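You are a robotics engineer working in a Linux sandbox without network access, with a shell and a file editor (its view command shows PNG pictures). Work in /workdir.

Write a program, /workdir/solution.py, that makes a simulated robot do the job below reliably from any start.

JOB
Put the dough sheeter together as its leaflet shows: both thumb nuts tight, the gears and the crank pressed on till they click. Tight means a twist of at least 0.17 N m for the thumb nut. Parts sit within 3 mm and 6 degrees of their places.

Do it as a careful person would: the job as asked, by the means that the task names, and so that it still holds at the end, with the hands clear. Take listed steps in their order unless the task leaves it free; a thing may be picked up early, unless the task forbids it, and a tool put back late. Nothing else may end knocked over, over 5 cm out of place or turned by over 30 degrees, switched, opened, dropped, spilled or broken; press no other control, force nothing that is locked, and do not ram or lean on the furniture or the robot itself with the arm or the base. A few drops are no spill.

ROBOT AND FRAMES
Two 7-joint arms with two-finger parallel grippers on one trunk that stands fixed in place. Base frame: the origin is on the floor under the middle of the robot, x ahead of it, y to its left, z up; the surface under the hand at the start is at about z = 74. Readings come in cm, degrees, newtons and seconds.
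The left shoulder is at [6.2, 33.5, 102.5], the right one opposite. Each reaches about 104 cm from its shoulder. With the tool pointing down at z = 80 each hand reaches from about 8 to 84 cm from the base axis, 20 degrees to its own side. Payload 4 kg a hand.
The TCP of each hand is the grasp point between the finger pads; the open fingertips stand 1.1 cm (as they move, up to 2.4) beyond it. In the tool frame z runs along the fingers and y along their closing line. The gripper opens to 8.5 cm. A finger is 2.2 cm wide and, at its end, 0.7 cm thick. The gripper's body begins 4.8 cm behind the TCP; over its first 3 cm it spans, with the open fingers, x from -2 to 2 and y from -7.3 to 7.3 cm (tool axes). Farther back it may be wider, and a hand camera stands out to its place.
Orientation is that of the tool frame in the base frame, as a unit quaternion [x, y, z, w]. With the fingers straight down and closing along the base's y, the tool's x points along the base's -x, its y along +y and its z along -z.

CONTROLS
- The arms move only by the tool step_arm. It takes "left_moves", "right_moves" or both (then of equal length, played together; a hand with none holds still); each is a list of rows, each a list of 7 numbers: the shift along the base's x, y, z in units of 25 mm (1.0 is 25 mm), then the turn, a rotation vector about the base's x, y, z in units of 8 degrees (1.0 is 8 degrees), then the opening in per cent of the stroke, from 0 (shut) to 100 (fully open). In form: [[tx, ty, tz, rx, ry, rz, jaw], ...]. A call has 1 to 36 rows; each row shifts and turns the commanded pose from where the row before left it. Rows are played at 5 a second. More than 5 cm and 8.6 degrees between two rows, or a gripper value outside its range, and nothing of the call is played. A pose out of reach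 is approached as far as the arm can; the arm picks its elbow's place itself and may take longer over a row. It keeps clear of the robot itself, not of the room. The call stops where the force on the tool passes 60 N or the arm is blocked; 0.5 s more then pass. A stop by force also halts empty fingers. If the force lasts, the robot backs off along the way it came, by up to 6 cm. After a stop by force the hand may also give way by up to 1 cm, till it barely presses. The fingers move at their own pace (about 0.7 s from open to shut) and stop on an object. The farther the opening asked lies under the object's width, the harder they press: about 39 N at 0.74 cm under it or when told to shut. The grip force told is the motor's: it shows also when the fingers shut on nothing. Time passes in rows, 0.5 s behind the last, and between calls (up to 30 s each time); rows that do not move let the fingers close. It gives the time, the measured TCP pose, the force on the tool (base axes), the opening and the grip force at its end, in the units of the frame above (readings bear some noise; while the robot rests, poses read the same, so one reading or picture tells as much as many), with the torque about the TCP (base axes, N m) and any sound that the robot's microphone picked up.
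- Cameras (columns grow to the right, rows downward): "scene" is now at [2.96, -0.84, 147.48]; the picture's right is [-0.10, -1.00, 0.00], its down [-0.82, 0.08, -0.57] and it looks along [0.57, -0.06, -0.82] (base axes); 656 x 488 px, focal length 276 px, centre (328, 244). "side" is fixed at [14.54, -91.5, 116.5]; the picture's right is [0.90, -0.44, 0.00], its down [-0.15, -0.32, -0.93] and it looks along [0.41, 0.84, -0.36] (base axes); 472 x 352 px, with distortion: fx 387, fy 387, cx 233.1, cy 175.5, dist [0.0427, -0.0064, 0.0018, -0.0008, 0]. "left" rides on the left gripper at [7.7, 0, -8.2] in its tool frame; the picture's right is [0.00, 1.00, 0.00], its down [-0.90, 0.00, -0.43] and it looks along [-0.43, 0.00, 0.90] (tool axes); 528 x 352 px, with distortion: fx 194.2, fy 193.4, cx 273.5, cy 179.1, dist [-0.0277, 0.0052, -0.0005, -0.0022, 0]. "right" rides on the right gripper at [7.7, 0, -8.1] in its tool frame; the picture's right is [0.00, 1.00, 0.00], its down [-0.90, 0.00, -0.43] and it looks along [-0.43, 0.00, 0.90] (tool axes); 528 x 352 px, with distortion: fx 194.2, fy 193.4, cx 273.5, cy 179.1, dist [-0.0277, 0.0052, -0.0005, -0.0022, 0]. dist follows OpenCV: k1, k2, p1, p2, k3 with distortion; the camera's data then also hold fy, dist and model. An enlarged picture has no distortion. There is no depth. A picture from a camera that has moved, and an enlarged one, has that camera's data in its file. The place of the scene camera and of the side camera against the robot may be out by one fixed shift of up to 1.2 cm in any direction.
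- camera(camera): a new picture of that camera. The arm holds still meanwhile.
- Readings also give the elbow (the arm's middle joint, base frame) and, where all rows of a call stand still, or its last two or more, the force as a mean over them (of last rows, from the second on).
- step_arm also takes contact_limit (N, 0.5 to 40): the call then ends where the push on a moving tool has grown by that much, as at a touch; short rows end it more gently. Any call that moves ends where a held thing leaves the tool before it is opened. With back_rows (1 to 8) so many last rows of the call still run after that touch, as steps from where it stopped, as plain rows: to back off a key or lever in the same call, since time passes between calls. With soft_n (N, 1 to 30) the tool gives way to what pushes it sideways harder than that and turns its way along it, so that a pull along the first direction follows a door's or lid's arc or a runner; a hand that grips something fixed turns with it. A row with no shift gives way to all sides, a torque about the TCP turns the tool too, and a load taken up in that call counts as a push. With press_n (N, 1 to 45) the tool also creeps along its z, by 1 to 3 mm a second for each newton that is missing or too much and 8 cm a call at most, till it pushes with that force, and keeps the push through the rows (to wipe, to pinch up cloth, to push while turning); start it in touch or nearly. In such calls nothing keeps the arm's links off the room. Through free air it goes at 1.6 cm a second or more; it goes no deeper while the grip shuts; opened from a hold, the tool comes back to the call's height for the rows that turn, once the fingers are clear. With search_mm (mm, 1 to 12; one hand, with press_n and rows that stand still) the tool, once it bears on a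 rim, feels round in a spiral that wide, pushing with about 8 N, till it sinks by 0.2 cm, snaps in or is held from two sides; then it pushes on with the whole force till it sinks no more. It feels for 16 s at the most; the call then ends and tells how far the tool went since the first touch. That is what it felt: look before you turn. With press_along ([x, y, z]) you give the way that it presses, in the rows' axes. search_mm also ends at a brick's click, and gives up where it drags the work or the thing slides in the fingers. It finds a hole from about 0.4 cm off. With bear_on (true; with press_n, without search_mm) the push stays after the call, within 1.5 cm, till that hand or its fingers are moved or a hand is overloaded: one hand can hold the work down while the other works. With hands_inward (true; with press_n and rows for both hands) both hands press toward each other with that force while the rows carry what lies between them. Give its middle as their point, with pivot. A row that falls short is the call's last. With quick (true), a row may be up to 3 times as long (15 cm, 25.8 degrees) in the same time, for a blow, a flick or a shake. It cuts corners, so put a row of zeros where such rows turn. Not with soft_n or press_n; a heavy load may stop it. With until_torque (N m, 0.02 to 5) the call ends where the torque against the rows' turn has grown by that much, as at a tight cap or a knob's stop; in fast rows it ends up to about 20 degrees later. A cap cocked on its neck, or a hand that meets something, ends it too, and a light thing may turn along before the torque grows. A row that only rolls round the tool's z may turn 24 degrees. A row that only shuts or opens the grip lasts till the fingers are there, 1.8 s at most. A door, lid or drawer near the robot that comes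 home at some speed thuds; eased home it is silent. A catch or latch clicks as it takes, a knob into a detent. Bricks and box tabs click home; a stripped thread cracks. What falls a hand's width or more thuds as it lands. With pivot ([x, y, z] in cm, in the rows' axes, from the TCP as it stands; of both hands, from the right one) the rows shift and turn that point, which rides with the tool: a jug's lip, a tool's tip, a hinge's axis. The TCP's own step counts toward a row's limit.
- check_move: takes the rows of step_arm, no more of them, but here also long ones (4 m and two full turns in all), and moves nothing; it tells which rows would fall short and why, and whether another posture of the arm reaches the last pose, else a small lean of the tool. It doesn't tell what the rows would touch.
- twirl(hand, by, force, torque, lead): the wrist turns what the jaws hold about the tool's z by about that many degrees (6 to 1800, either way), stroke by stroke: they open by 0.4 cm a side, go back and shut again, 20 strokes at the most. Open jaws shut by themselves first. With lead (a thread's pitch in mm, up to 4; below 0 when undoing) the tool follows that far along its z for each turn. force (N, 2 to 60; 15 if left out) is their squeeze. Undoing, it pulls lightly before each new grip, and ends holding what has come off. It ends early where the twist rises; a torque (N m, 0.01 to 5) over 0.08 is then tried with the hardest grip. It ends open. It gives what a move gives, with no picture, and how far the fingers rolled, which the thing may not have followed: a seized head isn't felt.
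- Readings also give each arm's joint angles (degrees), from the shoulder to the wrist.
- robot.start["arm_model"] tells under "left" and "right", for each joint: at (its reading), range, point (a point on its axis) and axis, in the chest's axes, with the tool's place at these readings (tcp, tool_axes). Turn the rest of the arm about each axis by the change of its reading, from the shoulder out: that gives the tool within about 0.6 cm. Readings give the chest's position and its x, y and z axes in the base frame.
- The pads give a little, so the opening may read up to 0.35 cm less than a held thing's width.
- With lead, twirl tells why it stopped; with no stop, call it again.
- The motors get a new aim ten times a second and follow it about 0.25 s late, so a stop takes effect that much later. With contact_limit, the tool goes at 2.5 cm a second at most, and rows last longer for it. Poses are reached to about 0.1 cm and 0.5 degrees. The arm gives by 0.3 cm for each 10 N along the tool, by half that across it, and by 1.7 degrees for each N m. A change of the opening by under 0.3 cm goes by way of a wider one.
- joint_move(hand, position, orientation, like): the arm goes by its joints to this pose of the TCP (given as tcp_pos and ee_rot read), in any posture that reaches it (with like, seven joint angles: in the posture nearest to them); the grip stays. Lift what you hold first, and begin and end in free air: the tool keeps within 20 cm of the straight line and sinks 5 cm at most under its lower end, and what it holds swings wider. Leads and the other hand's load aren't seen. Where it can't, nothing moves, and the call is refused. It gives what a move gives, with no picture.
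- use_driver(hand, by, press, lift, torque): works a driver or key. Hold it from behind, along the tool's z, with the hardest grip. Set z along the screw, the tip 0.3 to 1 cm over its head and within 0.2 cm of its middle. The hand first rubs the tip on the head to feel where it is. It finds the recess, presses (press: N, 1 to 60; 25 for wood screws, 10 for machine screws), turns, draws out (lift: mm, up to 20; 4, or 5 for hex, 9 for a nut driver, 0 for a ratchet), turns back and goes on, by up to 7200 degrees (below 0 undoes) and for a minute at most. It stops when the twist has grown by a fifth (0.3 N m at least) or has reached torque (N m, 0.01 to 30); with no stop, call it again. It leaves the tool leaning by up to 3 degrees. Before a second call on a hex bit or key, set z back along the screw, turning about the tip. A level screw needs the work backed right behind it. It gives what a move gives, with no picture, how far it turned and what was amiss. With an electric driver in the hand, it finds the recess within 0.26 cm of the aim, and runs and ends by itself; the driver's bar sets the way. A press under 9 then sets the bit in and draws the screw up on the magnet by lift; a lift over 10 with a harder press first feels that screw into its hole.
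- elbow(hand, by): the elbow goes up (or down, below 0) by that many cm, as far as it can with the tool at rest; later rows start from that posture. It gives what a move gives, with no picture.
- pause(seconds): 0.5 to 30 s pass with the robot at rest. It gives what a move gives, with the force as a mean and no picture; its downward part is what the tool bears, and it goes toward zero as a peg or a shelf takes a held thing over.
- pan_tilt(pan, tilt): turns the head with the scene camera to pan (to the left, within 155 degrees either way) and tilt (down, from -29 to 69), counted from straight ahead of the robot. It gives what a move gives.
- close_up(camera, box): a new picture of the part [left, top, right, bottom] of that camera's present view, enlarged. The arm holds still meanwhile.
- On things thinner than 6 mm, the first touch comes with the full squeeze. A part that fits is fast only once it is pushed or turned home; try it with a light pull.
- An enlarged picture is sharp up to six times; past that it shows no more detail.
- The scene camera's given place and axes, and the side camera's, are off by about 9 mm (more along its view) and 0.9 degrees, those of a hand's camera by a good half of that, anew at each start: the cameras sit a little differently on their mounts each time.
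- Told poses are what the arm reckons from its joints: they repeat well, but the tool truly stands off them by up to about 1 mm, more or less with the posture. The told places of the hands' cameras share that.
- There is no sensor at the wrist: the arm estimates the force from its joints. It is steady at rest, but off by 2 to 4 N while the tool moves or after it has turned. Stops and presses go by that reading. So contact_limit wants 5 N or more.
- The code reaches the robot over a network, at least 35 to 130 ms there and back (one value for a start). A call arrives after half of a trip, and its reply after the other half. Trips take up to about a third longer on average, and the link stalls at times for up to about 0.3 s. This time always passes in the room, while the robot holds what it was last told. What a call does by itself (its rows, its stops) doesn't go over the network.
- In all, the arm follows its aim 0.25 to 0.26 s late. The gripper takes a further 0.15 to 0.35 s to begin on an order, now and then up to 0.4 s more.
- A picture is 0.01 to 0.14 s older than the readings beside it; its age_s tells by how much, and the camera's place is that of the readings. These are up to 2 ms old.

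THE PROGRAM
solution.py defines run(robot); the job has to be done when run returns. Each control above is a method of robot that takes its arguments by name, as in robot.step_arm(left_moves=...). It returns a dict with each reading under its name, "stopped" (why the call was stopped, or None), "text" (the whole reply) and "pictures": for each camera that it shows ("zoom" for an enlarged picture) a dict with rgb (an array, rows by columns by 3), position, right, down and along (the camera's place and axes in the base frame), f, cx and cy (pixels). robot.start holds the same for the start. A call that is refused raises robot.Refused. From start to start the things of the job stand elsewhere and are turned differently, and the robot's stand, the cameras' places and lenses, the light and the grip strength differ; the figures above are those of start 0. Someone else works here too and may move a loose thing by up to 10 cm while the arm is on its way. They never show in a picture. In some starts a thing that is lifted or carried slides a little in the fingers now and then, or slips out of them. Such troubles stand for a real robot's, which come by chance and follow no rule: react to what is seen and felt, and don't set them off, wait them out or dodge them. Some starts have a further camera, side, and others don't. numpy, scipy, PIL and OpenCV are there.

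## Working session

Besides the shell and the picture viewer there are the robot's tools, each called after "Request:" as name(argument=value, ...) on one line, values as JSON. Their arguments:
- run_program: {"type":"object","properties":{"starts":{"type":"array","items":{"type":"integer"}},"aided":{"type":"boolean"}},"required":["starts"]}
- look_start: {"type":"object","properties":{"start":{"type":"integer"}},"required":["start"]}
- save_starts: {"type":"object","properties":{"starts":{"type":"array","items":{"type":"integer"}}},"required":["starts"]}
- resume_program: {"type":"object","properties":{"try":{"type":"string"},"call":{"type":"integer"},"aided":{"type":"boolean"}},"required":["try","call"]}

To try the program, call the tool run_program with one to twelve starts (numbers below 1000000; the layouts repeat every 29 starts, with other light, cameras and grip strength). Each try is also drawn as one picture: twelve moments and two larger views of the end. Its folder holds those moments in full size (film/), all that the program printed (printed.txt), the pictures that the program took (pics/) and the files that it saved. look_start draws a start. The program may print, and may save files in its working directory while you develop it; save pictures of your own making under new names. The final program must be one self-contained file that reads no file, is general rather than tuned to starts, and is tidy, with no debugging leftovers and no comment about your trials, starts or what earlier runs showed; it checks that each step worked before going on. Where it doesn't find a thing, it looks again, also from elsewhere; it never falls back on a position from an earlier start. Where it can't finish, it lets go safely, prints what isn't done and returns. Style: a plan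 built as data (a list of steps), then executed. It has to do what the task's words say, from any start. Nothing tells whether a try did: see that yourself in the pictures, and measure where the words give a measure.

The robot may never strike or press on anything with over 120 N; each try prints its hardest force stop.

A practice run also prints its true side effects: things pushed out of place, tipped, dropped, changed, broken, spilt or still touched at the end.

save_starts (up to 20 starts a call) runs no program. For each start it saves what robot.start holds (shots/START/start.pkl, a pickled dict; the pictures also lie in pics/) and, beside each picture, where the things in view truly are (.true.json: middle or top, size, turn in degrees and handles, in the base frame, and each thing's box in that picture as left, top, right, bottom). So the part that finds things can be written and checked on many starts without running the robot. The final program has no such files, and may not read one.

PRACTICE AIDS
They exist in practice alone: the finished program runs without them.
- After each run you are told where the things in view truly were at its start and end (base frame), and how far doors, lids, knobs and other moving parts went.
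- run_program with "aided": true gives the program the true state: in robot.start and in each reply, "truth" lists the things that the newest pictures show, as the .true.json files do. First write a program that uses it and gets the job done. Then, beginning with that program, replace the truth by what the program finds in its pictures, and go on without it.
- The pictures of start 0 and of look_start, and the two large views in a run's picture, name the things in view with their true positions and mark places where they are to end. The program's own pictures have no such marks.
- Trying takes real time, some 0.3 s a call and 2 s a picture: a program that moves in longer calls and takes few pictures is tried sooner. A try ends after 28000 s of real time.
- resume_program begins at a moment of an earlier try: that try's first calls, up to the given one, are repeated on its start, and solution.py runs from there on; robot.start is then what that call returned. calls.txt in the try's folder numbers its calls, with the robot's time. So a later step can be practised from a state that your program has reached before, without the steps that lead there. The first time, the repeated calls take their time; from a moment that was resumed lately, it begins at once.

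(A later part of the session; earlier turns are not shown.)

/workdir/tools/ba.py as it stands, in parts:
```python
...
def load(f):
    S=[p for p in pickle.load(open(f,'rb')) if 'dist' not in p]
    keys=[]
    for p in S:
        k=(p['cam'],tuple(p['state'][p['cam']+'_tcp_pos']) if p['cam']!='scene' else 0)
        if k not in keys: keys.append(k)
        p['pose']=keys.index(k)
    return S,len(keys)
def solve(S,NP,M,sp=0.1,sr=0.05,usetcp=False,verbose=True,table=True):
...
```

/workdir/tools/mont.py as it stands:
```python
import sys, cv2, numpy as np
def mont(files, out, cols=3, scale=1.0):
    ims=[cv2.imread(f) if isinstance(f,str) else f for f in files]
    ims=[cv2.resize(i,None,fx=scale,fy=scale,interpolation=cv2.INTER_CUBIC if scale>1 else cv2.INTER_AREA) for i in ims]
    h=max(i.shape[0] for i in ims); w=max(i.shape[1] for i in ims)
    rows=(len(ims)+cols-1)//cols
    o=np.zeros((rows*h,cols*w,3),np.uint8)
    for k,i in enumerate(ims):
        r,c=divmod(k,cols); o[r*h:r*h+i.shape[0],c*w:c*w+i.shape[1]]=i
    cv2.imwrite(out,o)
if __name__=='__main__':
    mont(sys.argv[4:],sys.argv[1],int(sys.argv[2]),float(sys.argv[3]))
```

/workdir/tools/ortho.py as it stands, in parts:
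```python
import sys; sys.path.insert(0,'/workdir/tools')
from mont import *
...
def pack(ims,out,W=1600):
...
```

View /workdir/view/a.png

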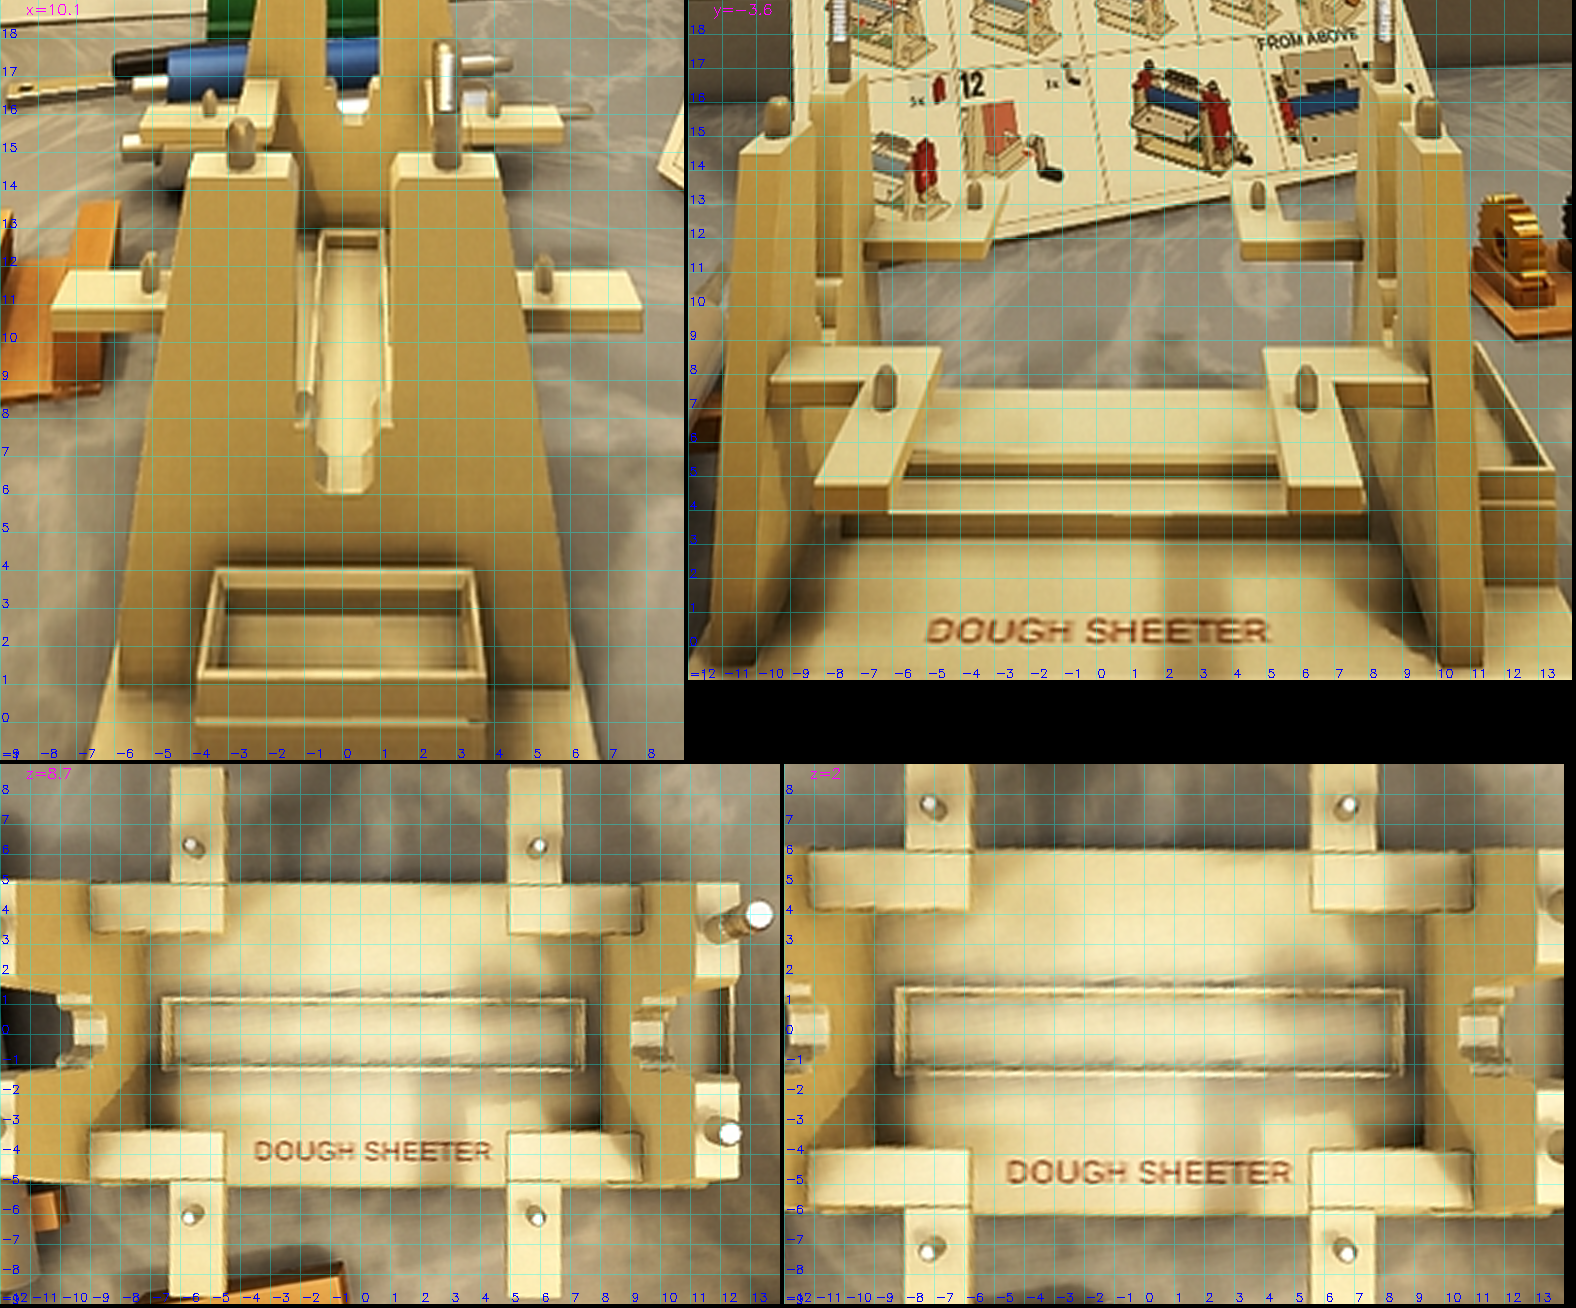

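```bash
cd /workdir; mkdir -p src; cat > src/00_head.py <<'E'
"""Put the dough sheeter together as its leaflet shows.

Lengths are in cm, angles in degrees; a pose is a 4 x 4 matrix. Every part is
described by a few convex solids. The same solids serve to find the part in a
picture (its edges are fitted to the picture's) and to keep the hands clear.
The job itself is the list PLAN near the end of the file.
"""
import itertools
from dataclasses import dataclass, field

import cv2
import numpy as np
from scipy.spatial import ConvexHull
from scipy.spatial.transform import Rotation

E
cat > src/10_geom.py <<'E'

# ---------------------------------------------------------------------------
# Poses and solids
# ---------------------------------------------------------------------------

X, Y, Z = np.eye(3)


def unit(v):
    v = np.asarray(v, float)
    return v / np.maximum(np.linalg.norm(v, axis=-1, keepdims=True), 1e-12)


def pose(place=(0, 0, 0), axes=np.eye(3)):
    matrix = np.eye(4)
    matrix[:3, :3], matrix[:3, 3] = axes, place
    return matrix


def shift(x=0.0, y=0.0, z=0.0):
    return pose((x, y, z))


def turn(vector):
    """The pose that turns by a rotation vector."""
    return pose(axes=cv2.Rodrigues(np.radians(np.asarray(vector, float)))[0])


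def turn_about(point, vector):
    return pose(point) @ turn(vector) @ pose(-np.asarray(point))


def turn_of(matrix):
    return np.degrees(Rotation.from_matrix(matrix[:3, :3]).as_rotvec())


def inverse(matrix):
    back = matrix[:3, :3].T
    return pose(-back @ matrix[:3, 3], back)


def apply(matrix, points):
    return np.asarray(points) @ matrix[:3, :3].T + matrix[:3, 3]


def nudge(six):
    """The pose of a shift (first three) and a rotation vector (last three)."""
    return pose(six[:3]) @ turn(six[3:])


def difference(a, b):
    """Shift and turn that lead from pose a to pose b, in the axes of a."""
    step = inverse(a) @ b
    return np.r_[step[:3, 3], turn_of(step)]


def distance(a, b):
    """How far apart two poses are, and by what angle."""
    six = difference(a, b)
    return np.linalg.norm(six[:3]), np.linalg.norm(six[3:])


def heading(vector):
    return np.degrees(np.arctan2(vector[1], vector[0]))


def span(extent):
    return (-extent, extent) if np.isscalar(extent) else extent


def box(x, y, z):
    """Corners of a box; each extent is (low, high) or a half width."""
    return np.array(list(itertools.product(span(x), span(y), span(z))), float)


def prism(axis, extent, outline):
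    """A convex outline drawn out along an axis (0, 1 or 2)."""
    outline = np.array(outline, float)
    return np.vstack([np.insert(outline, axis, end, axis=1) for end in span(extent)])


def lathe(axis, centre, profile, sides=24):
    """A turned solid; the profile lists (place along the axis, radius)."""
    angles = np.arange(sides) * 2 * np.pi / sides
    circle = np.c_[np.cos(angles), np.sin(angles)]
    return np.vstack([np.insert(circle * r + centre, axis, at, axis=1) for at, r in profile])


def mirrored(axis, solids):
    flip = np.where(np.arange(3) == axis, -1, 1)
    return list(solids) + [solid * flip for solid in solids]


def both_sides(outline):
    return list(outline) + [(-u, v) for u, v in outline]


class Shape:
    """Convex solids with points sampled along their edges.

    rims are the mouths of holes, as (ring of points, the way the hole opens).
    bulk are solids that hide and block, but whose edges are not looked for.
    """

    def __init__(self, solids, rims=(), bulk=(), spacing=0.25):
        self.solids = list(solids) + list(bulk)
        hulls = [ConvexHull(solid) for solid in self.solids]
        self.planes = [np.unique(hull.equations.round(5), axis=0) for hull in hulls]
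        self.low = np.array([solid.min(0) for solid in self.solids])
        self.high = np.array([solid.max(0) for solid in self.solids])
        self.corners = box(*zip(self.low.min(0), self.high.max(0)))
        self.middle = self.corners.mean(0)
        self.radius = np.linalg.norm(self.corners[0] - self.middle)
        edges = [edge for hull in hulls[:len(solids)] for edge in self.hull_edges(hull)]
        for ring, normal in rims:
            edges += [(a, b, normal, normal, True) for a, b in zip(ring, np.roll(ring, 1, 0))]
        rows = []
        for a, b, one, other, sharp in edges:
            count = max(1, round(np.linalg.norm(b - a) / spacing))
            piece = (b - a) / count
            rows += [np.r_[a + (k + 0.5) * piece, piece, one, other, sharp] for k in range(count)]
        rows = np.array(rows).reshape(-1, 13)
        rows = rows[self.shows(rows[:, :3], unit(rows[:, 3:6]), rows[:, 6:9], rows[:, 12] > 0)]
        self.points, self.pieces = rows[:, :3], rows[:, 3:6]
        self.faces, self.sharp = (rows[:, 6:9], rows[:, 9:12]), rows[:, 12] > 0

    @staticmethod
    def hull_edges(hull):
        for face, neighbours in enumerate(hull.neighbors):
            for corner, other in enumerate(neighbours):
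                normals = hull.equations[[face, other], :3]
                bend = normals[0] @ normals[1]
                if face < other and bend < 0.9999:
                    a, b = hull.points[np.delete(hull.simplices[face], corner)]
                    yield a, b, normals[0], normals[1], bend < 0.6

    def shows(self, points, along, normal, sharp):
        """Tell real edges from those buried in a neighbouring solid or flush with it."""
        angles = np.radians(np.arange(7.5, 360, 15))
        across = np.cross(along, normal)
        around = np.array([points + 0.02 * (np.cos(a) * normal + np.sin(a) * across)
                           for a in angles])
        filled = (self.clearance(around.reshape(-1, 3), 0.1) < 0).reshape(len(angles), -1).sum(0)
        touched = sum((points @ p[:, :3].T + p[:, 3]).max(1) < 0.01 for p in self.planes)
        return (touched < 2) | ((filled < 22) & (abs(filled - 12) > 2) & sharp)

    def clearance(self, points, cap):
        """How far each point is outside (below zero: inside), up to cap."""
        gaps = np.full(len(points), float(cap))
        near = np.flatnonzero(((points > self.corners[0] - cap)
                               & (points < self.corners[-1] + cap)).all(1))
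        if len(near):
            points = points[near]
            overlap = ((self.low - cap < points.max(0)) & (self.high + cap > points.min(0))).all(1)
            for k in np.flatnonzero(overlap):
                planes = self.planes[k]
                gaps[near] = np.minimum(gaps[near], (points @ planes[:, :3].T + planes[:, 3]).max(1))
        return gaps

    def hides(self, eye, points, margin):
        """Which points are hidden from the eye by the solids, grown by margin."""
        hidden = np.zeros(len(points), bool)
        rays = points - eye
        lengths = np.linalg.norm(rays, axis=1)
        centres = (self.low + self.high) / 2 - eye
        radii = np.linalg.norm(self.high - self.low, axis=1) / 2 + 2 * abs(margin)
        ahead = (rays / lengths[:, None]) @ centres.T
        near = ((centres ** 2).sum(1) - ahead ** 2 < radii ** 2) & (ahead - radii < lengths[:, None])
        for k in np.flatnonzero(near.any(0)):
            which, planes = np.flatnonzero(near[:, k] & ~hidden), self.planes[k]
            rate = rays[which] @ planes[:, :3].T + 1e-12
            crossing = -(planes[:, :3] @ eye + planes[:, 3] - margin) / rate
            enters = np.where(rate < 0, crossing, 0).max(1, initial=0)
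            leaves = np.where(rate > 0, crossing, 1).min(1, initial=1)
            hidden[which] = enters < leaves
        return hidden

    def edges_seen(self, eye):
        """Indices of the edge points that show from the eye."""
        one, other = (((eye - self.points) * normal).sum(1) > 0 for normal in self.faces)
        which = np.flatnonzero((one != other) | (one & self.sharp))
        return which[~self.hides(eye, self.points[which], -0.015)]

E
cat > src/30_fit.py <<'E'

# ---------------------------------------------------------------------------
# Fitting shapes to pictures
# ---------------------------------------------------------------------------

class Belief:
    """A pose, and how far it may be off (three shifts and three turns, own axes)."""

    def __init__(self, matrix, spread=(0,) * 6):
        self.pose = self.prior = matrix
        self.spread = np.array(spread, float)


class View:
    """A picture without distortion, taken by a camera that sits at mount on a carrier."""

    def __init__(self, picture, carrier, mount):
        self.rgb = picture["rgb"]
        self.smooth = cv2.GaussianBlur(np.sqrt(self.rgb.astype(np.float32) + 8) * 24, (0, 0), 0.8)
        self.focal = picture["f"]
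        self.centre = np.array([picture["cx"], picture["cy"]]) - 0.5
        self.size = np.array(self.rgb.shape[1::-1])
        self.carrier, self.mount = carrier, mount
        self.screens = []

    @property
    def pose(self):
        return self.carrier.pose @ self.mount.pose

    def project(self, local):
        return local[..., :2] / np.maximum(local[..., 2:], 0.5) * self.focal + self.centre

    def pixels(self, points):
        return self.project(apply(inverse(self.pose), points))

    def contains(self, pixels, border=3):
        return ((pixels > border) & (pixels < self.size - 1 - border)).all(-1)

    def on_level(self, pixels, height):
        """Where the rays through these pixels meet a level plane."""
        flat = (np.asarray(pixels, float) - self.centre) / self.focal
        rays = np.insert(flat, 2, 1, axis=-1) @ self.pose[:3, :3].T
        return self.pose[:3, 3] + rays * (height - self.pose[2, 3]) / rays[..., 2:]


def sample(image, pixels):
    """The image's values at an array of pixel places."""
    grid = pixels.reshape(len(pixels), -1, 2).astype(np.float32)
    values = cv2.remap(image, grid, None, cv2.INTER_LINEAR, borderMode=cv2.BORDER_REPLICATE)
    return values.reshape(*pixels.shape[:-1], -1)


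def screened(eye, points, screens):
    """Which points are hidden from the eye by any of the (shape, pose, margin) screens."""
    hidden = np.zeros(len(points), bool)
    for shape, where, margin in screens:
        back = inverse(where)
        hidden |= shape.hides(apply(back, eye), apply(back, points), margin)
    return hidden


class Sighting:
    """One shape in one view. Its pose is the product of the beliefs in chain."""

    def __init__(self, view, shape, chain, screens=()):
        self.view, self.shape, self.chain = view, shape, chain
        self.screens = list(screens) + view.screens

    def placed(self):
        matrix = np.eye(4)
        for belief in self.chain:
            matrix = matrix @ belief.pose
        return matrix

    def to_camera(self):
        return inverse(self.view.pose) @ self.placed()

    def outline(self):
        """Choose the edge points that show, and find their pixels and directions."""
        view, matrix = self.view, self.to_camera()
        which = self.shape.edges_seen(inverse(matrix)[:3, 3])
        which = which[view.contains(view.project(apply(matrix, self.shape.points[which])))]
        world = apply(self.placed(), self.shape.points[which])
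        which = which[~screened(view.pose[:3, 3], world, self.screens)]
        self.which, self.points = which, self.shape.points[which]
        local = apply(matrix, self.points)
        self.pixels = view.project(local)
        along = view.project(apply(matrix, self.points + self.shape.pieces[which])) - self.pixels
        self.scale = view.focal / np.maximum(local[:, 2], 0.5)
        self.lengths = np.linalg.norm(along, axis=1) / self.scale
        self.normals = unit(along)[:, ::-1] * [1, -1]

    def search(self, reach):
        """Collect the picture's edges within reach (cm) across each edge point."""
        self.outline()
        if not len(self.points):
            self.offsets = self.strengths = np.zeros((0, 1))
            return
        half = int(np.clip(reach * np.median(self.scale), 2, 60)) + 3
        steps = np.arange(-half, half + 1)
        line = self.pixels[:, None] + steps[:, None] * self.normals[:, None]
        aside = (self.normals[:, ::-1] * [1.5, -1.5])[:, None]
        strips = [sample(self.view.smooth, line + k * aside) for k in (-1, 0, 1)]
        mean = sum(strips) / 3
        across = np.linalg.norm(mean[:, 2:] - mean[:, :-2], axis=2) / 2
        along = np.linalg.norm(strips[2] - strips[0], axis=2)[:, 2:-2] / 3
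        before, here, after = across[:, :-2], across[:, 1:-1], across[:, 2:]
        nearby = cv2.dilate(here, np.ones((1, 9), np.uint8))
        peak = (here > before) & (here >= after) & (here > 1.6 * along) & (here > 0.4 * nearby)
        peak &= self.view.contains(line[:, 2:-2])
        strengths = peak * here ** 2 / (here ** 2 + 6.0 ** 2) * (0.6 + 0.4 * here / (here + 25))
        offsets = steps[2:-2] + peak * (after - before) / np.maximum(4 * here - 2 * (before + after), 1e-6)
        best = np.argsort(-strengths, axis=1)[:, :4]
        self.strengths = np.take_along_axis(strengths, best, 1)
        self.offsets = np.take_along_axis(offsets, best, 1)

    def moved(self):
        """How far each edge point has moved across its edge since the search, in pixels."""
        pixels = self.view.project(apply(self.to_camera(), self.points))
        return ((pixels - self.pixels) * self.normals).sum(1)

    def matches(self, blur):
        """Each point's miss (pixels) and how well it is matched, for a tolerance of blur (cm)."""
        misses = self.offsets - self.moved()[:, None]
        width = np.maximum(blur * self.scale, 0.9)[:, None]
        merit = self.strengths / (1 + (misses / width) ** 2 / 2) ** 2
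        best = merit.argmax(1)[:, None]
        return np.take_along_axis(misses, best, 1)[:, 0], merit.max(1)


def fit(sightings, beliefs, reaches=(0.6, 0.25, 0.12)):
    """Move the beliefs till the shapes' edges lie on the pictures' edges.

    Gives the share of the edge length that is matched, and that length.
    """
    freedoms = [(b, k) for b in beliefs for k in np.flatnonzero(b.spread)]
    spreads = np.array([b.spread[k] for b, k in freedoms])
    for reach in reaches:
        for sighting in sightings:
            sighting.search(reach)
        slopes = [np.zeros((len(s.points), len(freedoms))) for s in sightings]
        for column, (belief, k) in enumerate(freedoms):
            kept, belief.pose = belief.pose, belief.pose @ nudge(np.eye(6)[k] * 0.01)
            for s, slope in zip(sightings, slopes):
                if belief in (s.view.carrier, s.view.mount, *s.chain):
                    slope[:, column] = s.moved() / 0.01
            belief.pose = kept
        for blur in np.geomspace(0.7, 0.25, 5 if freedoms else 0) * reach:
            strayed = np.concatenate([difference(b.prior, b.pose)[b.spread > 0] for b in beliefs])
            matrix, pull = np.diag(spreads ** -2), -strayed / spreads ** 2
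            for s, slope in zip(sightings, slopes):
                misses, merit = s.matches(blur)
                weights = merit * s.lengths / (0.5 ** 2 + ((0.02 + 0.3 * blur) * s.scale) ** 2)
                matrix += slope.T @ (slope * weights[:, None])
                pull += slope.T @ (weights * misses)
            steps = iter(np.linalg.solve(matrix, pull))
            for belief in beliefs:
                belief.pose = belief.pose @ nudge([next(steps) if s else 0 for s in belief.spread])
    matched = sum(s.matches(0.05)[1] @ s.lengths for s in sightings)
    return matched / max(sum(s.lengths.sum() for s in sightings), 1.0), matched

E
cat > tools/core.py <<'E'
import glob,sys,pickle,time
sys.path.insert(0,'/workdir/tools')
for _f in sorted(glob.glob('/workdir/src/*.py')): exec(compile(open(_f).read(),_f,'exec'))
from ortho import pack
np.set_printoptions(precision=3,suppress=True,linewidth=200)
def draw(sightings,scale=1,flip=False,label='',view=None):
    v=view or sightings[0].view; im=cv2.resize(v.rgb[:,:,::-1],None,fx=scale,fy=scale,interpolation=cv2.INTER_CUBIC)
    for s in sightings:
        s.search(0.12); m=s.matches(0.05)[1]
        for p,k in zip(s.pixels,m):
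            q=((p+0.5)*scale-0.5)
            cv2.circle(im,tuple(int(a) for a in np.round(q*16)),10,(0,255,0) if k>0.25 else (255,0,255),-1,cv2.LINE_AA,4)
    if flip: im=im[::-1,::-1].copy()
    cv2.putText(im,label,(5,16),0,0.5,(255,0,0),2)
    return im
E
cat > tools/pfit.py <<'E'
from core import *
from scipy.spatial import cKDTree
a=np.radians(25.5); CR=np.c_[[0,1,0],[-np.cos(a),0,-np.sin(a)],[-np.sin(a),0,np.cos(a)]]
def mounts9():
    try: return {h:Belief(m,[.3]*3+[.3]*3) for h,m in pickle.load(open('/workdir/data/mounts9.pkl','rb')).items()}
    except FileNotFoundError: pass
    return {'left':Belief(pose(CR@[-0.429,-3.458,-10.726],CR)@turn([-0.459,-0.127,-0.475]),[.3]*3+[.3]*3),'right':Belief(pose(CR@[-0.343,-3.816,-11.564],CR)@turn([0.028,-0.302,-0.111]),[.3]*3+[.3]*3)}
def views(f,M):
    V=[];car={}
    for p in pickle.load(open(f,'rb')):
        h=p['cam']
        if h=='scene' or 'dist' in p: V.append(None); continue
        C=Rotation.from_matrix(np.c_[p['right'],p['down'],p['along']]).as_matrix()
        k=(h,tuple(p['state'][h+'_tcp_pos']))
        c=car.setdefault(k,Belief(pose(k[1],C@CR.T),[.04]*3+[.02]*3))
        v=View(p,c,M[h]); v.tag=p['tag']; v.state=p['state']; v.cam=h; V.append(v)
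    return V,list(car.values())
def asp(v): return dict(rgb=v.rgb,O=v.pose[:3,3],C=v.pose[:3,:3],K=np.r_[v.focal,v.centre])
def verts(m): return np.vstack(list(m['solids'])+[r for r,n in m.get('rims',[])])
def pfit(model,P,V,beliefs,others=[],screens=[],reaches=(0.5,0.3,0.2,0.12,0.1,0.08),sp=0.3,fixed=(),chains=None):
    P=dict(P); P0=dict(P); names=[k for k in P if k not in fixed]
    for reach in reaches:
        m=model(**P); sh=Shape(**m); V0=verts(m)
        # which vertices carry each edge point
        E=[];off=0
        for s in m['solids']:
            t=cKDTree(s)
            E+=[(off+t.query(e[0])[1],off+t.query(e[1])[1]) for e in Shape.hull_edges(ConvexHull(s))]; off+=len(s)
        for r,n in m.get('rims',[]): E+=[(off+i,off+(i-1)%len(r)) for i in range(len(r))]; off+=len(r)
        L=[]
        for i,j in E:
            n=max(1,round(np.linalg.norm(V0[j]-V0[i])/m.get('spacing',0.25))); L+=[(i,j,(k+.5)/n) for k in range(n)]
        L=np.array(L); f=lambda W,L:W[L[:,0].astype(int)]*(1-L[:,2:])+W[L[:,1].astype(int)]*L[:,2:]
        L=L[cKDTree(f(V0,L)).query(sh.points)[1]]
        D=[f(verts(model(**{**P,k:P[k]+0.01})),L)-sh.points for k in names]
        S=[Sighting(v,sh,[b],screens) for v in V if v for b in beliefs] if chains is None else [Sighting(v,sh,c,screens) for v,c in chains]
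        for s in S: s.search(reach)
        S=[s for s in S if len(s.points)>5]
        B=beliefs+others
        fr=[(b,k) for b in B for k in np.flatnonzero(b.spread)]; spr=np.r_[[b.spread[k] for b,k in fr],[sp]*len(names)]
        J=[np.zeros((len(s.points),len(spr))) for s in S]
        for c,(b,k) in enumerate(fr):
            kept,b.pose=b.pose,b.pose@nudge(np.eye(6)[k]*.01)
            for s,j in zip(S,J):
                if b in (s.view.carrier,s.view.mount,*s.chain): j[:,c]=s.moved()/.01
            b.pose=kept
        for c,d in enumerate(D):
            for s,j in zip(S,J):
                kept=s.points; s.points=kept+d[s.which]; j[:,len(fr)+c]=s.moved()/.01; s.points=kept
        for blur in np.geomspace(.7,.25,6)*reach:
            st=np.r_[np.concatenate([difference(b.prior,b.pose)[b.spread>0] for b in B]),[P[k]-P0[k] for k in names]]
            A=np.diag(spr**-2.); g=-st/spr**2
            for s,j in zip(S,J):
                mi,me=s.matches(blur); w=me*s.lengths/(.25+((.01+.3*blur)*s.scale)**2); A+=j.T@(j*w[:,None]); g+=j.T@(w*mi)
            x=np.linalg.solve(A,g); it=iter(x)
            for b in B: b.pose=b.pose@nudge([next(it) if s else 0 for s in b.spread])
            dx=list(it)
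            if names:
                for k,d in zip(names,dx): P[k]+=d
                dd=sum(d*k/.01 for d,k in zip(D,dx))
                for s in S: s.points=s.points+dd[s.which]
    sd=np.sqrt(np.diag(np.linalg.inv(A)))[len(fr):]
    print(model.__name__,', '.join(f"{k}={P[k]:.3f}"+('?' if e>0.03 else '') for k,e in zip(names,sd)))
    for b in beliefs: print('  pose',b.pose[:3,3],Rotation.from_matrix(b.pose[:3,:3]).as_euler('ZYX',degrees=True))
    print('  share',sum(s.matches(.05)[1]@s.lengths for s in S)/sum(s.lengths.sum() for s in S))
    sh=Shape(**model(**P))
    for s in S: s.shape=sh
    return P,S
E
cat > tools/fit_frame.py <<'E'
from pfit import *
def frame(bx0=-11,bx1=13.8,by=6.4,bz=1.0,br=0.15,u0=9.4,u1=10.6,wb=6.0,wt=4.0,top=14.5,sw=1.25,cw=1.5,cz=14.0,sz=8.0,lw=0.75,lc=0.95,lcz=7.6,lz=6.3,lbw=0.45,lbz=6.6,py=2.65,pr=.35,pz=15.4,pt=15.8,ptr=.22,sr=.35,sz1=15.7,tr=.3,st=17.8,
          kx0=4.8,kx1=6.6,ky0=3.3,ky1=5.0,ky2=8.8,kz0=8.0,kz1=8.7,qx=5.7,qy=6.0,qr=.28,qz=9.4,qt=9.8,qtr=.15,cx1=8.6,cx0=8.25,cy1=1.55,cy0=1.25,ch=1.9,gx1=13.2,gx0=10.9,gxi=12.95,gy1=3.5,gy0=3.2,gz=4.3,gf=3.3):
    U=(u0,u1); wz=lambda z: wb+(wt-wb)*(z-bz)/(top-bz)
    cheek=[prism(0,U,both_sides([(wb,bz),(wz(lz),lz)]))]+mirrored(1,[prism(0,U,[(lbw,lz),(wz(lz),lz),(wz(lbz),lbz),(lw,lbz)]),prism(0,U,[(lw,lbz),(wz(lbz),lbz),(wz(sz),sz),(lc,sz),(lw,lcz)]),prism(0,U,[(sw,sz),(wz(sz),sz),(wt,top),(cw,top),(sw,cz)]),
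       box((kx0,u0),(ky0,ky1),(kz0,kz1)),box((kx0,kx1),(ky1,ky2),(kz0,kz1)),lathe(2,(qx,qy),[(kz1,qr),(qz,qr),(qt,qtr)],16)])
    cheek+=[lathe(2,((u0+u1)/2,-py),[(top,pr),(pz,pr),(pt,ptr)],16),lathe(2,((u0+u1)/2,py),[(top,sr),(sz1,sr)],16),lathe(2,((u0+u1)/2,py),[(sz1,tr),(st,tr)],16),box((cx0,cx1),cy0,(bz,ch))]
    S=mirrored(0,cheek)+[np.vstack([box((bx0,bx1),by,(br,bz-br)),box((bx0+br,bx1-br),by-br,(0,bz))])]+mirrored(1,[box(cx1,(cy0,cy1),(bz,ch)),box((u1,gx1),(gy0,gy1),(gf,gz))])+[box((u1,gx1),gy1,(bz,gf)),box((u1,gx0),gy0,(gf,gz)),box((gxi,gx1),gy0,(gf,gz))]
    return dict(solids=S,spacing=0.4)
def defaults(f):
    import inspect
    return {k:float(v.default) for k,v in inspect.signature(f).parameters.items()}
if __name__=='__main__':
    M=mounts9(); V,C=views('/workdir/runs/005_start9/shots.pkl',M)
    b=Belief(pose([44,2.8,74])@turn(Z*-99)@shift(-1.4),[1,1,0,0,0,2])
    t=time.time();P,S=pfit(frame,defaults(frame),V,[b],C+list(M.values()));print(time.time()-t)
    for h in M: print(h,difference(M[h].prior,M[h].pose),M[h].pose[:3,3])
    print(np.array([c.pose[:3,3]-c.prior[:3,3] for c in C]).T)
    pickle.dump({h:M[h].pose for h in M},open('/workdir/data/mounts9.pkl','wb'))
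    pack([draw([s for s in S if s.view is V[k]],1.5,True,str(k)) for k in (34,45,69,66,72,39)],'a')
E
cd tools; python3 fit_frame.py
```

```text
frame bx0=-11.212, bx1=13.654?, by=6.191, bz=1.339, br=0.143, u0=9.277, u1=10.462, wb=6.147, wt=4.034, top=14.591?, sw=1.255, cw=1.434, cz=14.201?, sz=8.135, lw=0.752, lc=0.927, lcz=7.754?, lz=6.427, lbw=0.449, lbz=6.741, py=2.721, pr=0.388, pz=15.479?, pt=15.722?, ptr=0.252, sr=0.391, sz1=16.142?, tr=0.307, st=17.840?, kx0=4.753, kx1=6.526, ky0=3.344, ky1=4.918, ky2=8.840, kz0=7.811, kz1=8.532, qx=5.643, qy=6.042, qr=0.295, qz=9.360, qt=9.579, qtr=0.153, cx1=8.452, cx0=8.452, cy1=1.308, cy0=1.308, ch=2.077, gx1=12.896?, gx0=10.765, gxi=12.903?, gy1=3.344, gy0=3.352, gz=4.163, gf=3.562
  pose [44.181  4.003 74.   ] [-99.226   0.      0.   ]
  share 0.5669029109621857
14.287168264389038
left [-0.006 -0.004  0.071  0.041 -0.024  0.034] [ 7.711 -0.435 -8.127]
right [ 0.001 -0.025  0.088  0.025 -0.028  0.035] [ 8.407 -0.343 -8.704]
[[-0.045 -0.033 -0.055 -0.033 -0.03  -0.041 -0.03  -0.016 -0.03  -0.033 -0.016 -0.034  0.031  0.027  0.022  0.028  0.035  0.039  0.036  0.008  0.004  0.034  0.074  0.058]
 [-0.003 -0.006  0.003 -0.001 -0.018 -0.014 -0.007 -0.013 -0.01  -0.012  0.04  -0.006  0.025  0.041  0.014  0.011  0.014 -0.01  -0.005  0.003  0.029  0.001 -0.074 -0.003]
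 [-0.028 -0.013 -0.009 -0.021  0.018  0.001 -0.022 -0.007 -0.005  0.019  0.013  0.01  -0.024  0.009 -0.012 -0.006 -0.008 -0.027 -0.006 -0.011 -0.03   0.039  0.022 -0.003]]
```

View /workdir/view/a.png

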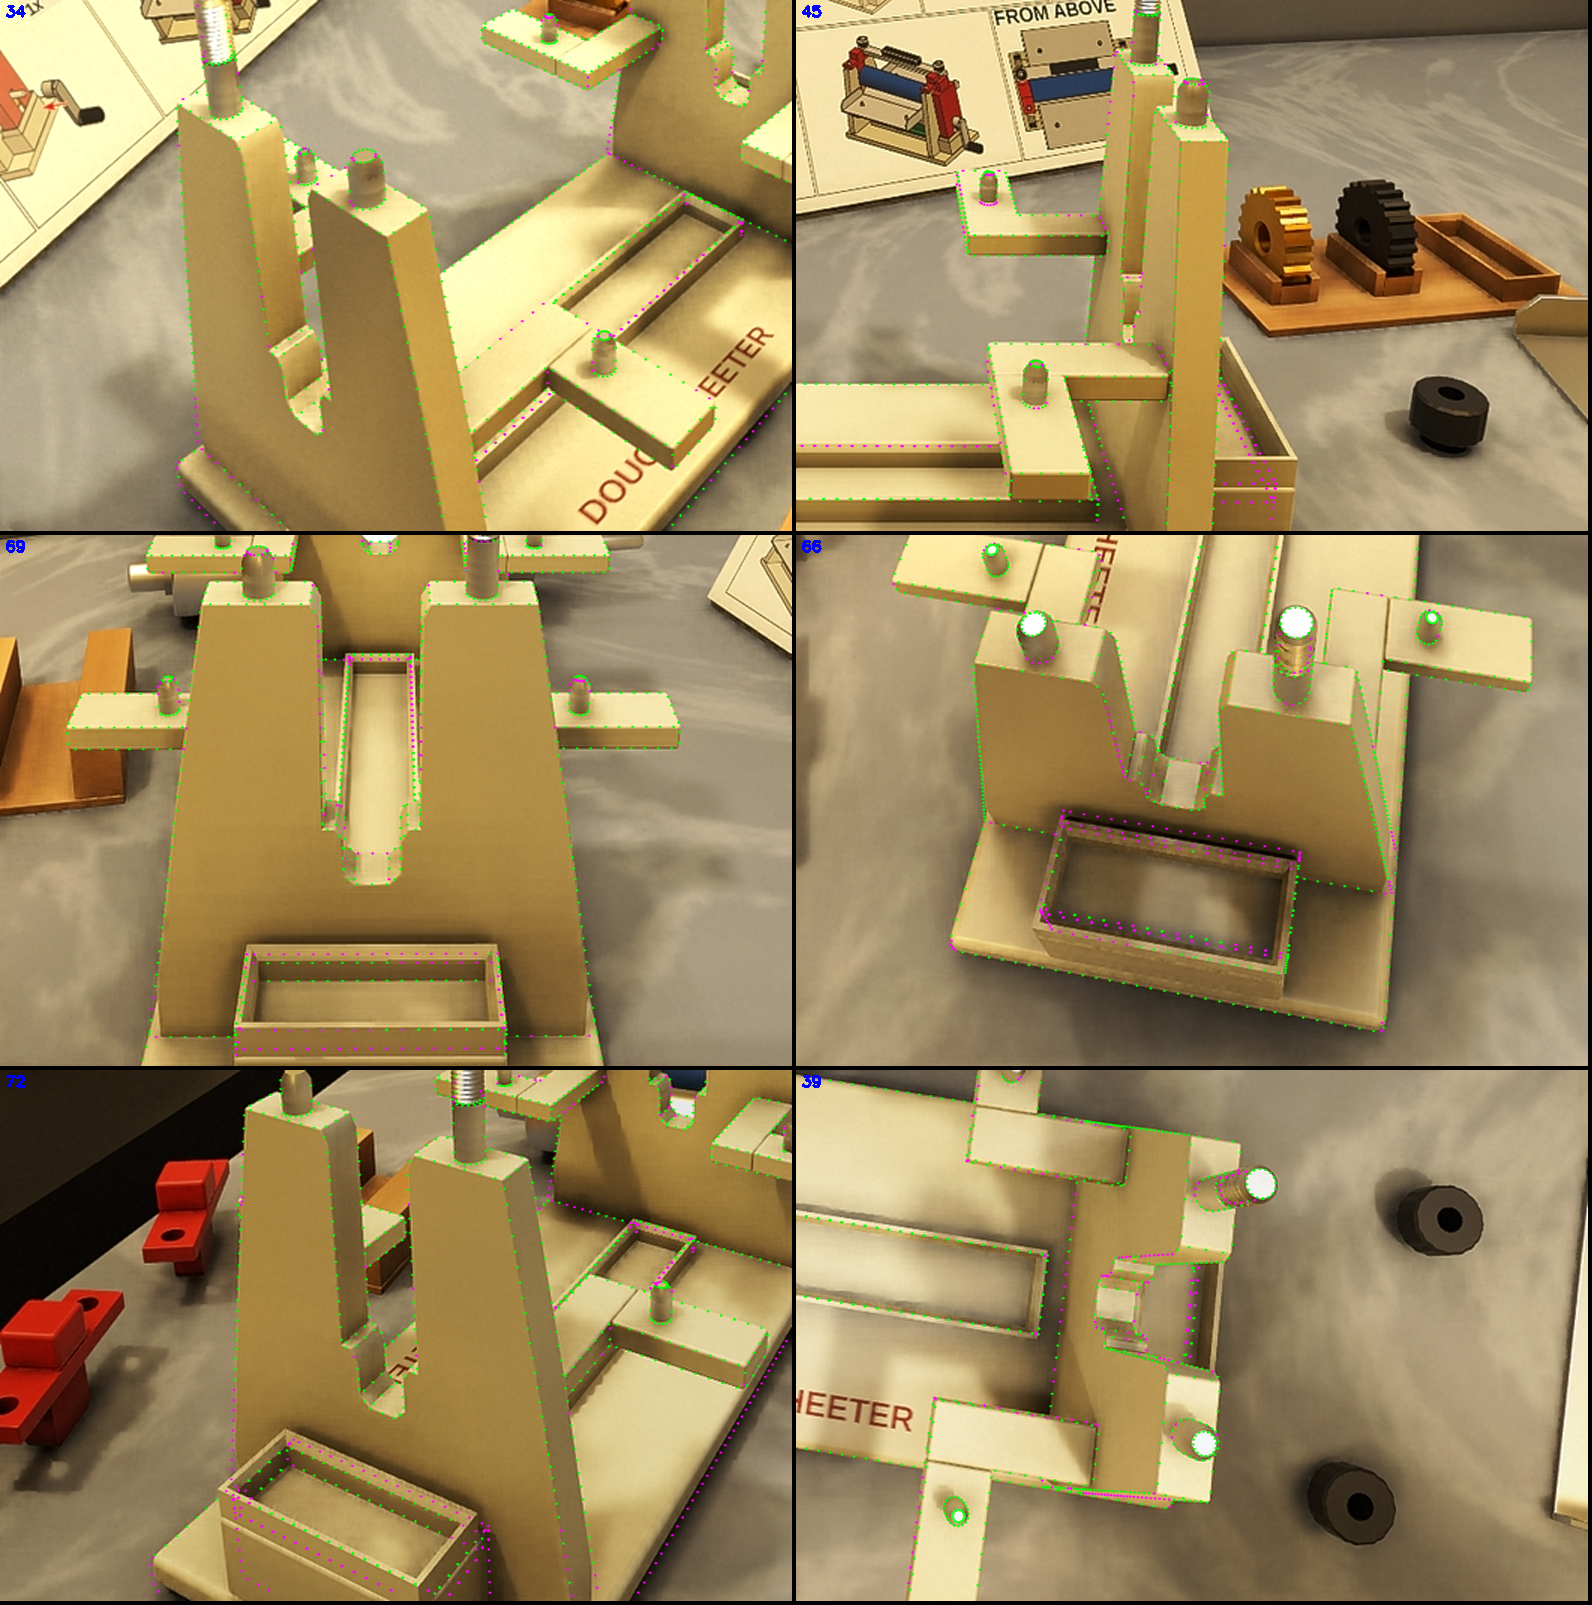

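```bash
cd /workdir/tools; cat >> pfit.py <<'E'
def tri(obs,scale=1,flip=True):
    A=np.zeros((3,3));g=np.zeros(3)
    for v,x,y in obs:
        u=(np.array([x,y])+.5)/scale-.5
        if flip: u=v.size-1-u
        d=unit(v.pose[:3,:3]@np.r_[(u-v.centre)/v.focal,1]); Q=np.eye(3)-np.outer(d,d); A+=Q; g+=Q@v.pose[:3,3]
    return np.linalg.solve(A,g)
def defaults(f):
    import inspect
    return {k:float(v.default) for k,v in inspect.signature(f).parameters.items()}
E
python3 - <<'E'
from pfit import *
M=mounts9(); V,C=views('/workdir/runs/005_start9/shots.pkl',M)
T=inverse(pose([44.181,4.003,74])@turn(Z*-99.226))
for o in ([(45,501,457),(69,234,488),(66,237,387)],[(45,431,338),(69,249,410),(66,265,287)],[(45,500,489),(69,235,523)],[(69,257,446),(66,270,313)]):
    print(apply(T,tri([(V[k],x,y) for k,x,y in o],1.5)))
E
sed -i 's/box((u1,gx1),(gy0,gy1),(gf,gz))\])+\[box((u1,gx1),gy1,(bz,gf)),box((u1,gx0),gy0,(gf,gz))/box((gxa,gx1),(gy0,gy1),(gf,gz))])+[box((gxa,gx1),gy1,(bz,gf)),box((gxa,gx0),gy0,(gf,gz))/; s/gf=3.3)/gf=3.3,gxa=10.7)/' fit_frame.py
python3 - <<'E'
from fit_frame import *
M=mounts9(); V,C=views('/workdir/runs/005_start9/shots.pkl',M)
b=Belief(pose([44.181,4.003,74])@turn(Z*-99.226),[1,1,.2,0,0,2])
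P=defaults(frame); P.update(bx0=-11.2,bx1=13.6,by=6.2,bz=1.4,br=.12,u0=9.2,u1=10.4,wb=6.1,top=14.55,cw=1.42,cz=14.15,sz=8.15,lcz=7.75,lz=6.45,lbz=6.75,py=2.7,pr=.4,pz=15.4,pt=15.7,sr=.4,sz1=16.1,tr=.38,kx0=4.7,kx1=6.5,ky1=4.9,kz0=7.85,kz1=8.55,qx=5.6,qt=9.6,qz=9.3,cx1=8.45,cx0=8.25,cy1=1.5,cy0=1.3,ch=2.2,gx1=13.4,gxi=13.2,gx0=10.9,gy1=3.35,gy0=3.15,gz=4.4,gf=3.5)
P,S=pfit(frame,P,V,[b],C+list(M.values()),reaches=(.2,.15,.12,.1,.08),fixed=('st','qx','qy','py'),sp=.1)
for h in M: print(h,difference(M[h].prior,M[h].pose),M[h].pose[:3,3])
print(np.array([c.pose[:3,3]-c.prior[:3,3] for c in C]).T)
pickle.dump({h:M[h].pose for h in M},open('/workdir/data/mounts9.pkl','wb'))
pack([draw([s for s in S if s.view is V[k]],1.5,True,str(k)) for k in (34,45,66,72)],'a')
E
```

```text
[13.429 -3.305  4.995]
[11.959 -2.612  7.376]
[13.524 -3.348  3.993]
[11.412 -3.031  4.235]
frame bx0=-11.133, bx1=13.560, by=6.147, bz=1.344, br=0.157, u0=9.210, u1=10.385, wb=6.103, wt=4.005, top=14.492, sw=1.246, cw=1.424, cz=14.110, sz=8.081, lw=0.746, lc=0.920, lcz=7.707, lz=6.382, lbw=0.446, lbz=6.699, pr=0.386, pz=15.378, pt=15.614, ptr=0.251, sr=0.389, sz1=16.071, tr=0.386, kx0=4.719, kx1=6.479, ky0=3.320, ky1=4.883, ky2=8.777, kz0=7.760, kz1=8.475, qr=0.293, qz=9.298, qt=9.515, qtr=0.152, cx1=8.381, cx0=8.382, cy1=1.457, cy0=1.303, ch=2.097, gx1=13.201, gx0=10.742, gxi=13.206, gy1=3.263, gy0=3.090, gz=4.816, gf=3.516, gxa=10.743
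  pose [44.179  3.994 74.083] [-99.234   0.      0.   ]
  share 0.5706105934913882
left [ 0.01  -0.035  0.212  0.003 -0.011  0.005] [ 7.65  -0.427 -7.921]
right [ 0.006 -0.032  0.223  0.    -0.006  0.009] [ 8.34  -0.337 -8.489]
[[-0.055 -0.032 -0.059 -0.035 -0.029 -0.04  -0.019 -0.015 -0.032 -0.031 -0.021 -0.02   0.02   0.023  0.024  0.023  0.034  0.042  0.04   0.015  0.004  0.027  0.076  0.062]
 [-0.002 -0.007  0.004 -0.007 -0.02  -0.014 -0.005 -0.01   0.001 -0.018 -0.001 -0.035  0.026  0.038  0.012  0.013  0.02  -0.007 -0.006 -0.002  0.018  0.014 -0.019  0.006]
 [-0.022 -0.009  0.008 -0.005  0.027  0.006 -0.012  0.003  0.003  0.011  0.002 -0.002 -0.013  0.013 -0.012  0.003 -0.    -0.018  0.002  0.006 -0.025  0.028  0.006 -0.002]]
```

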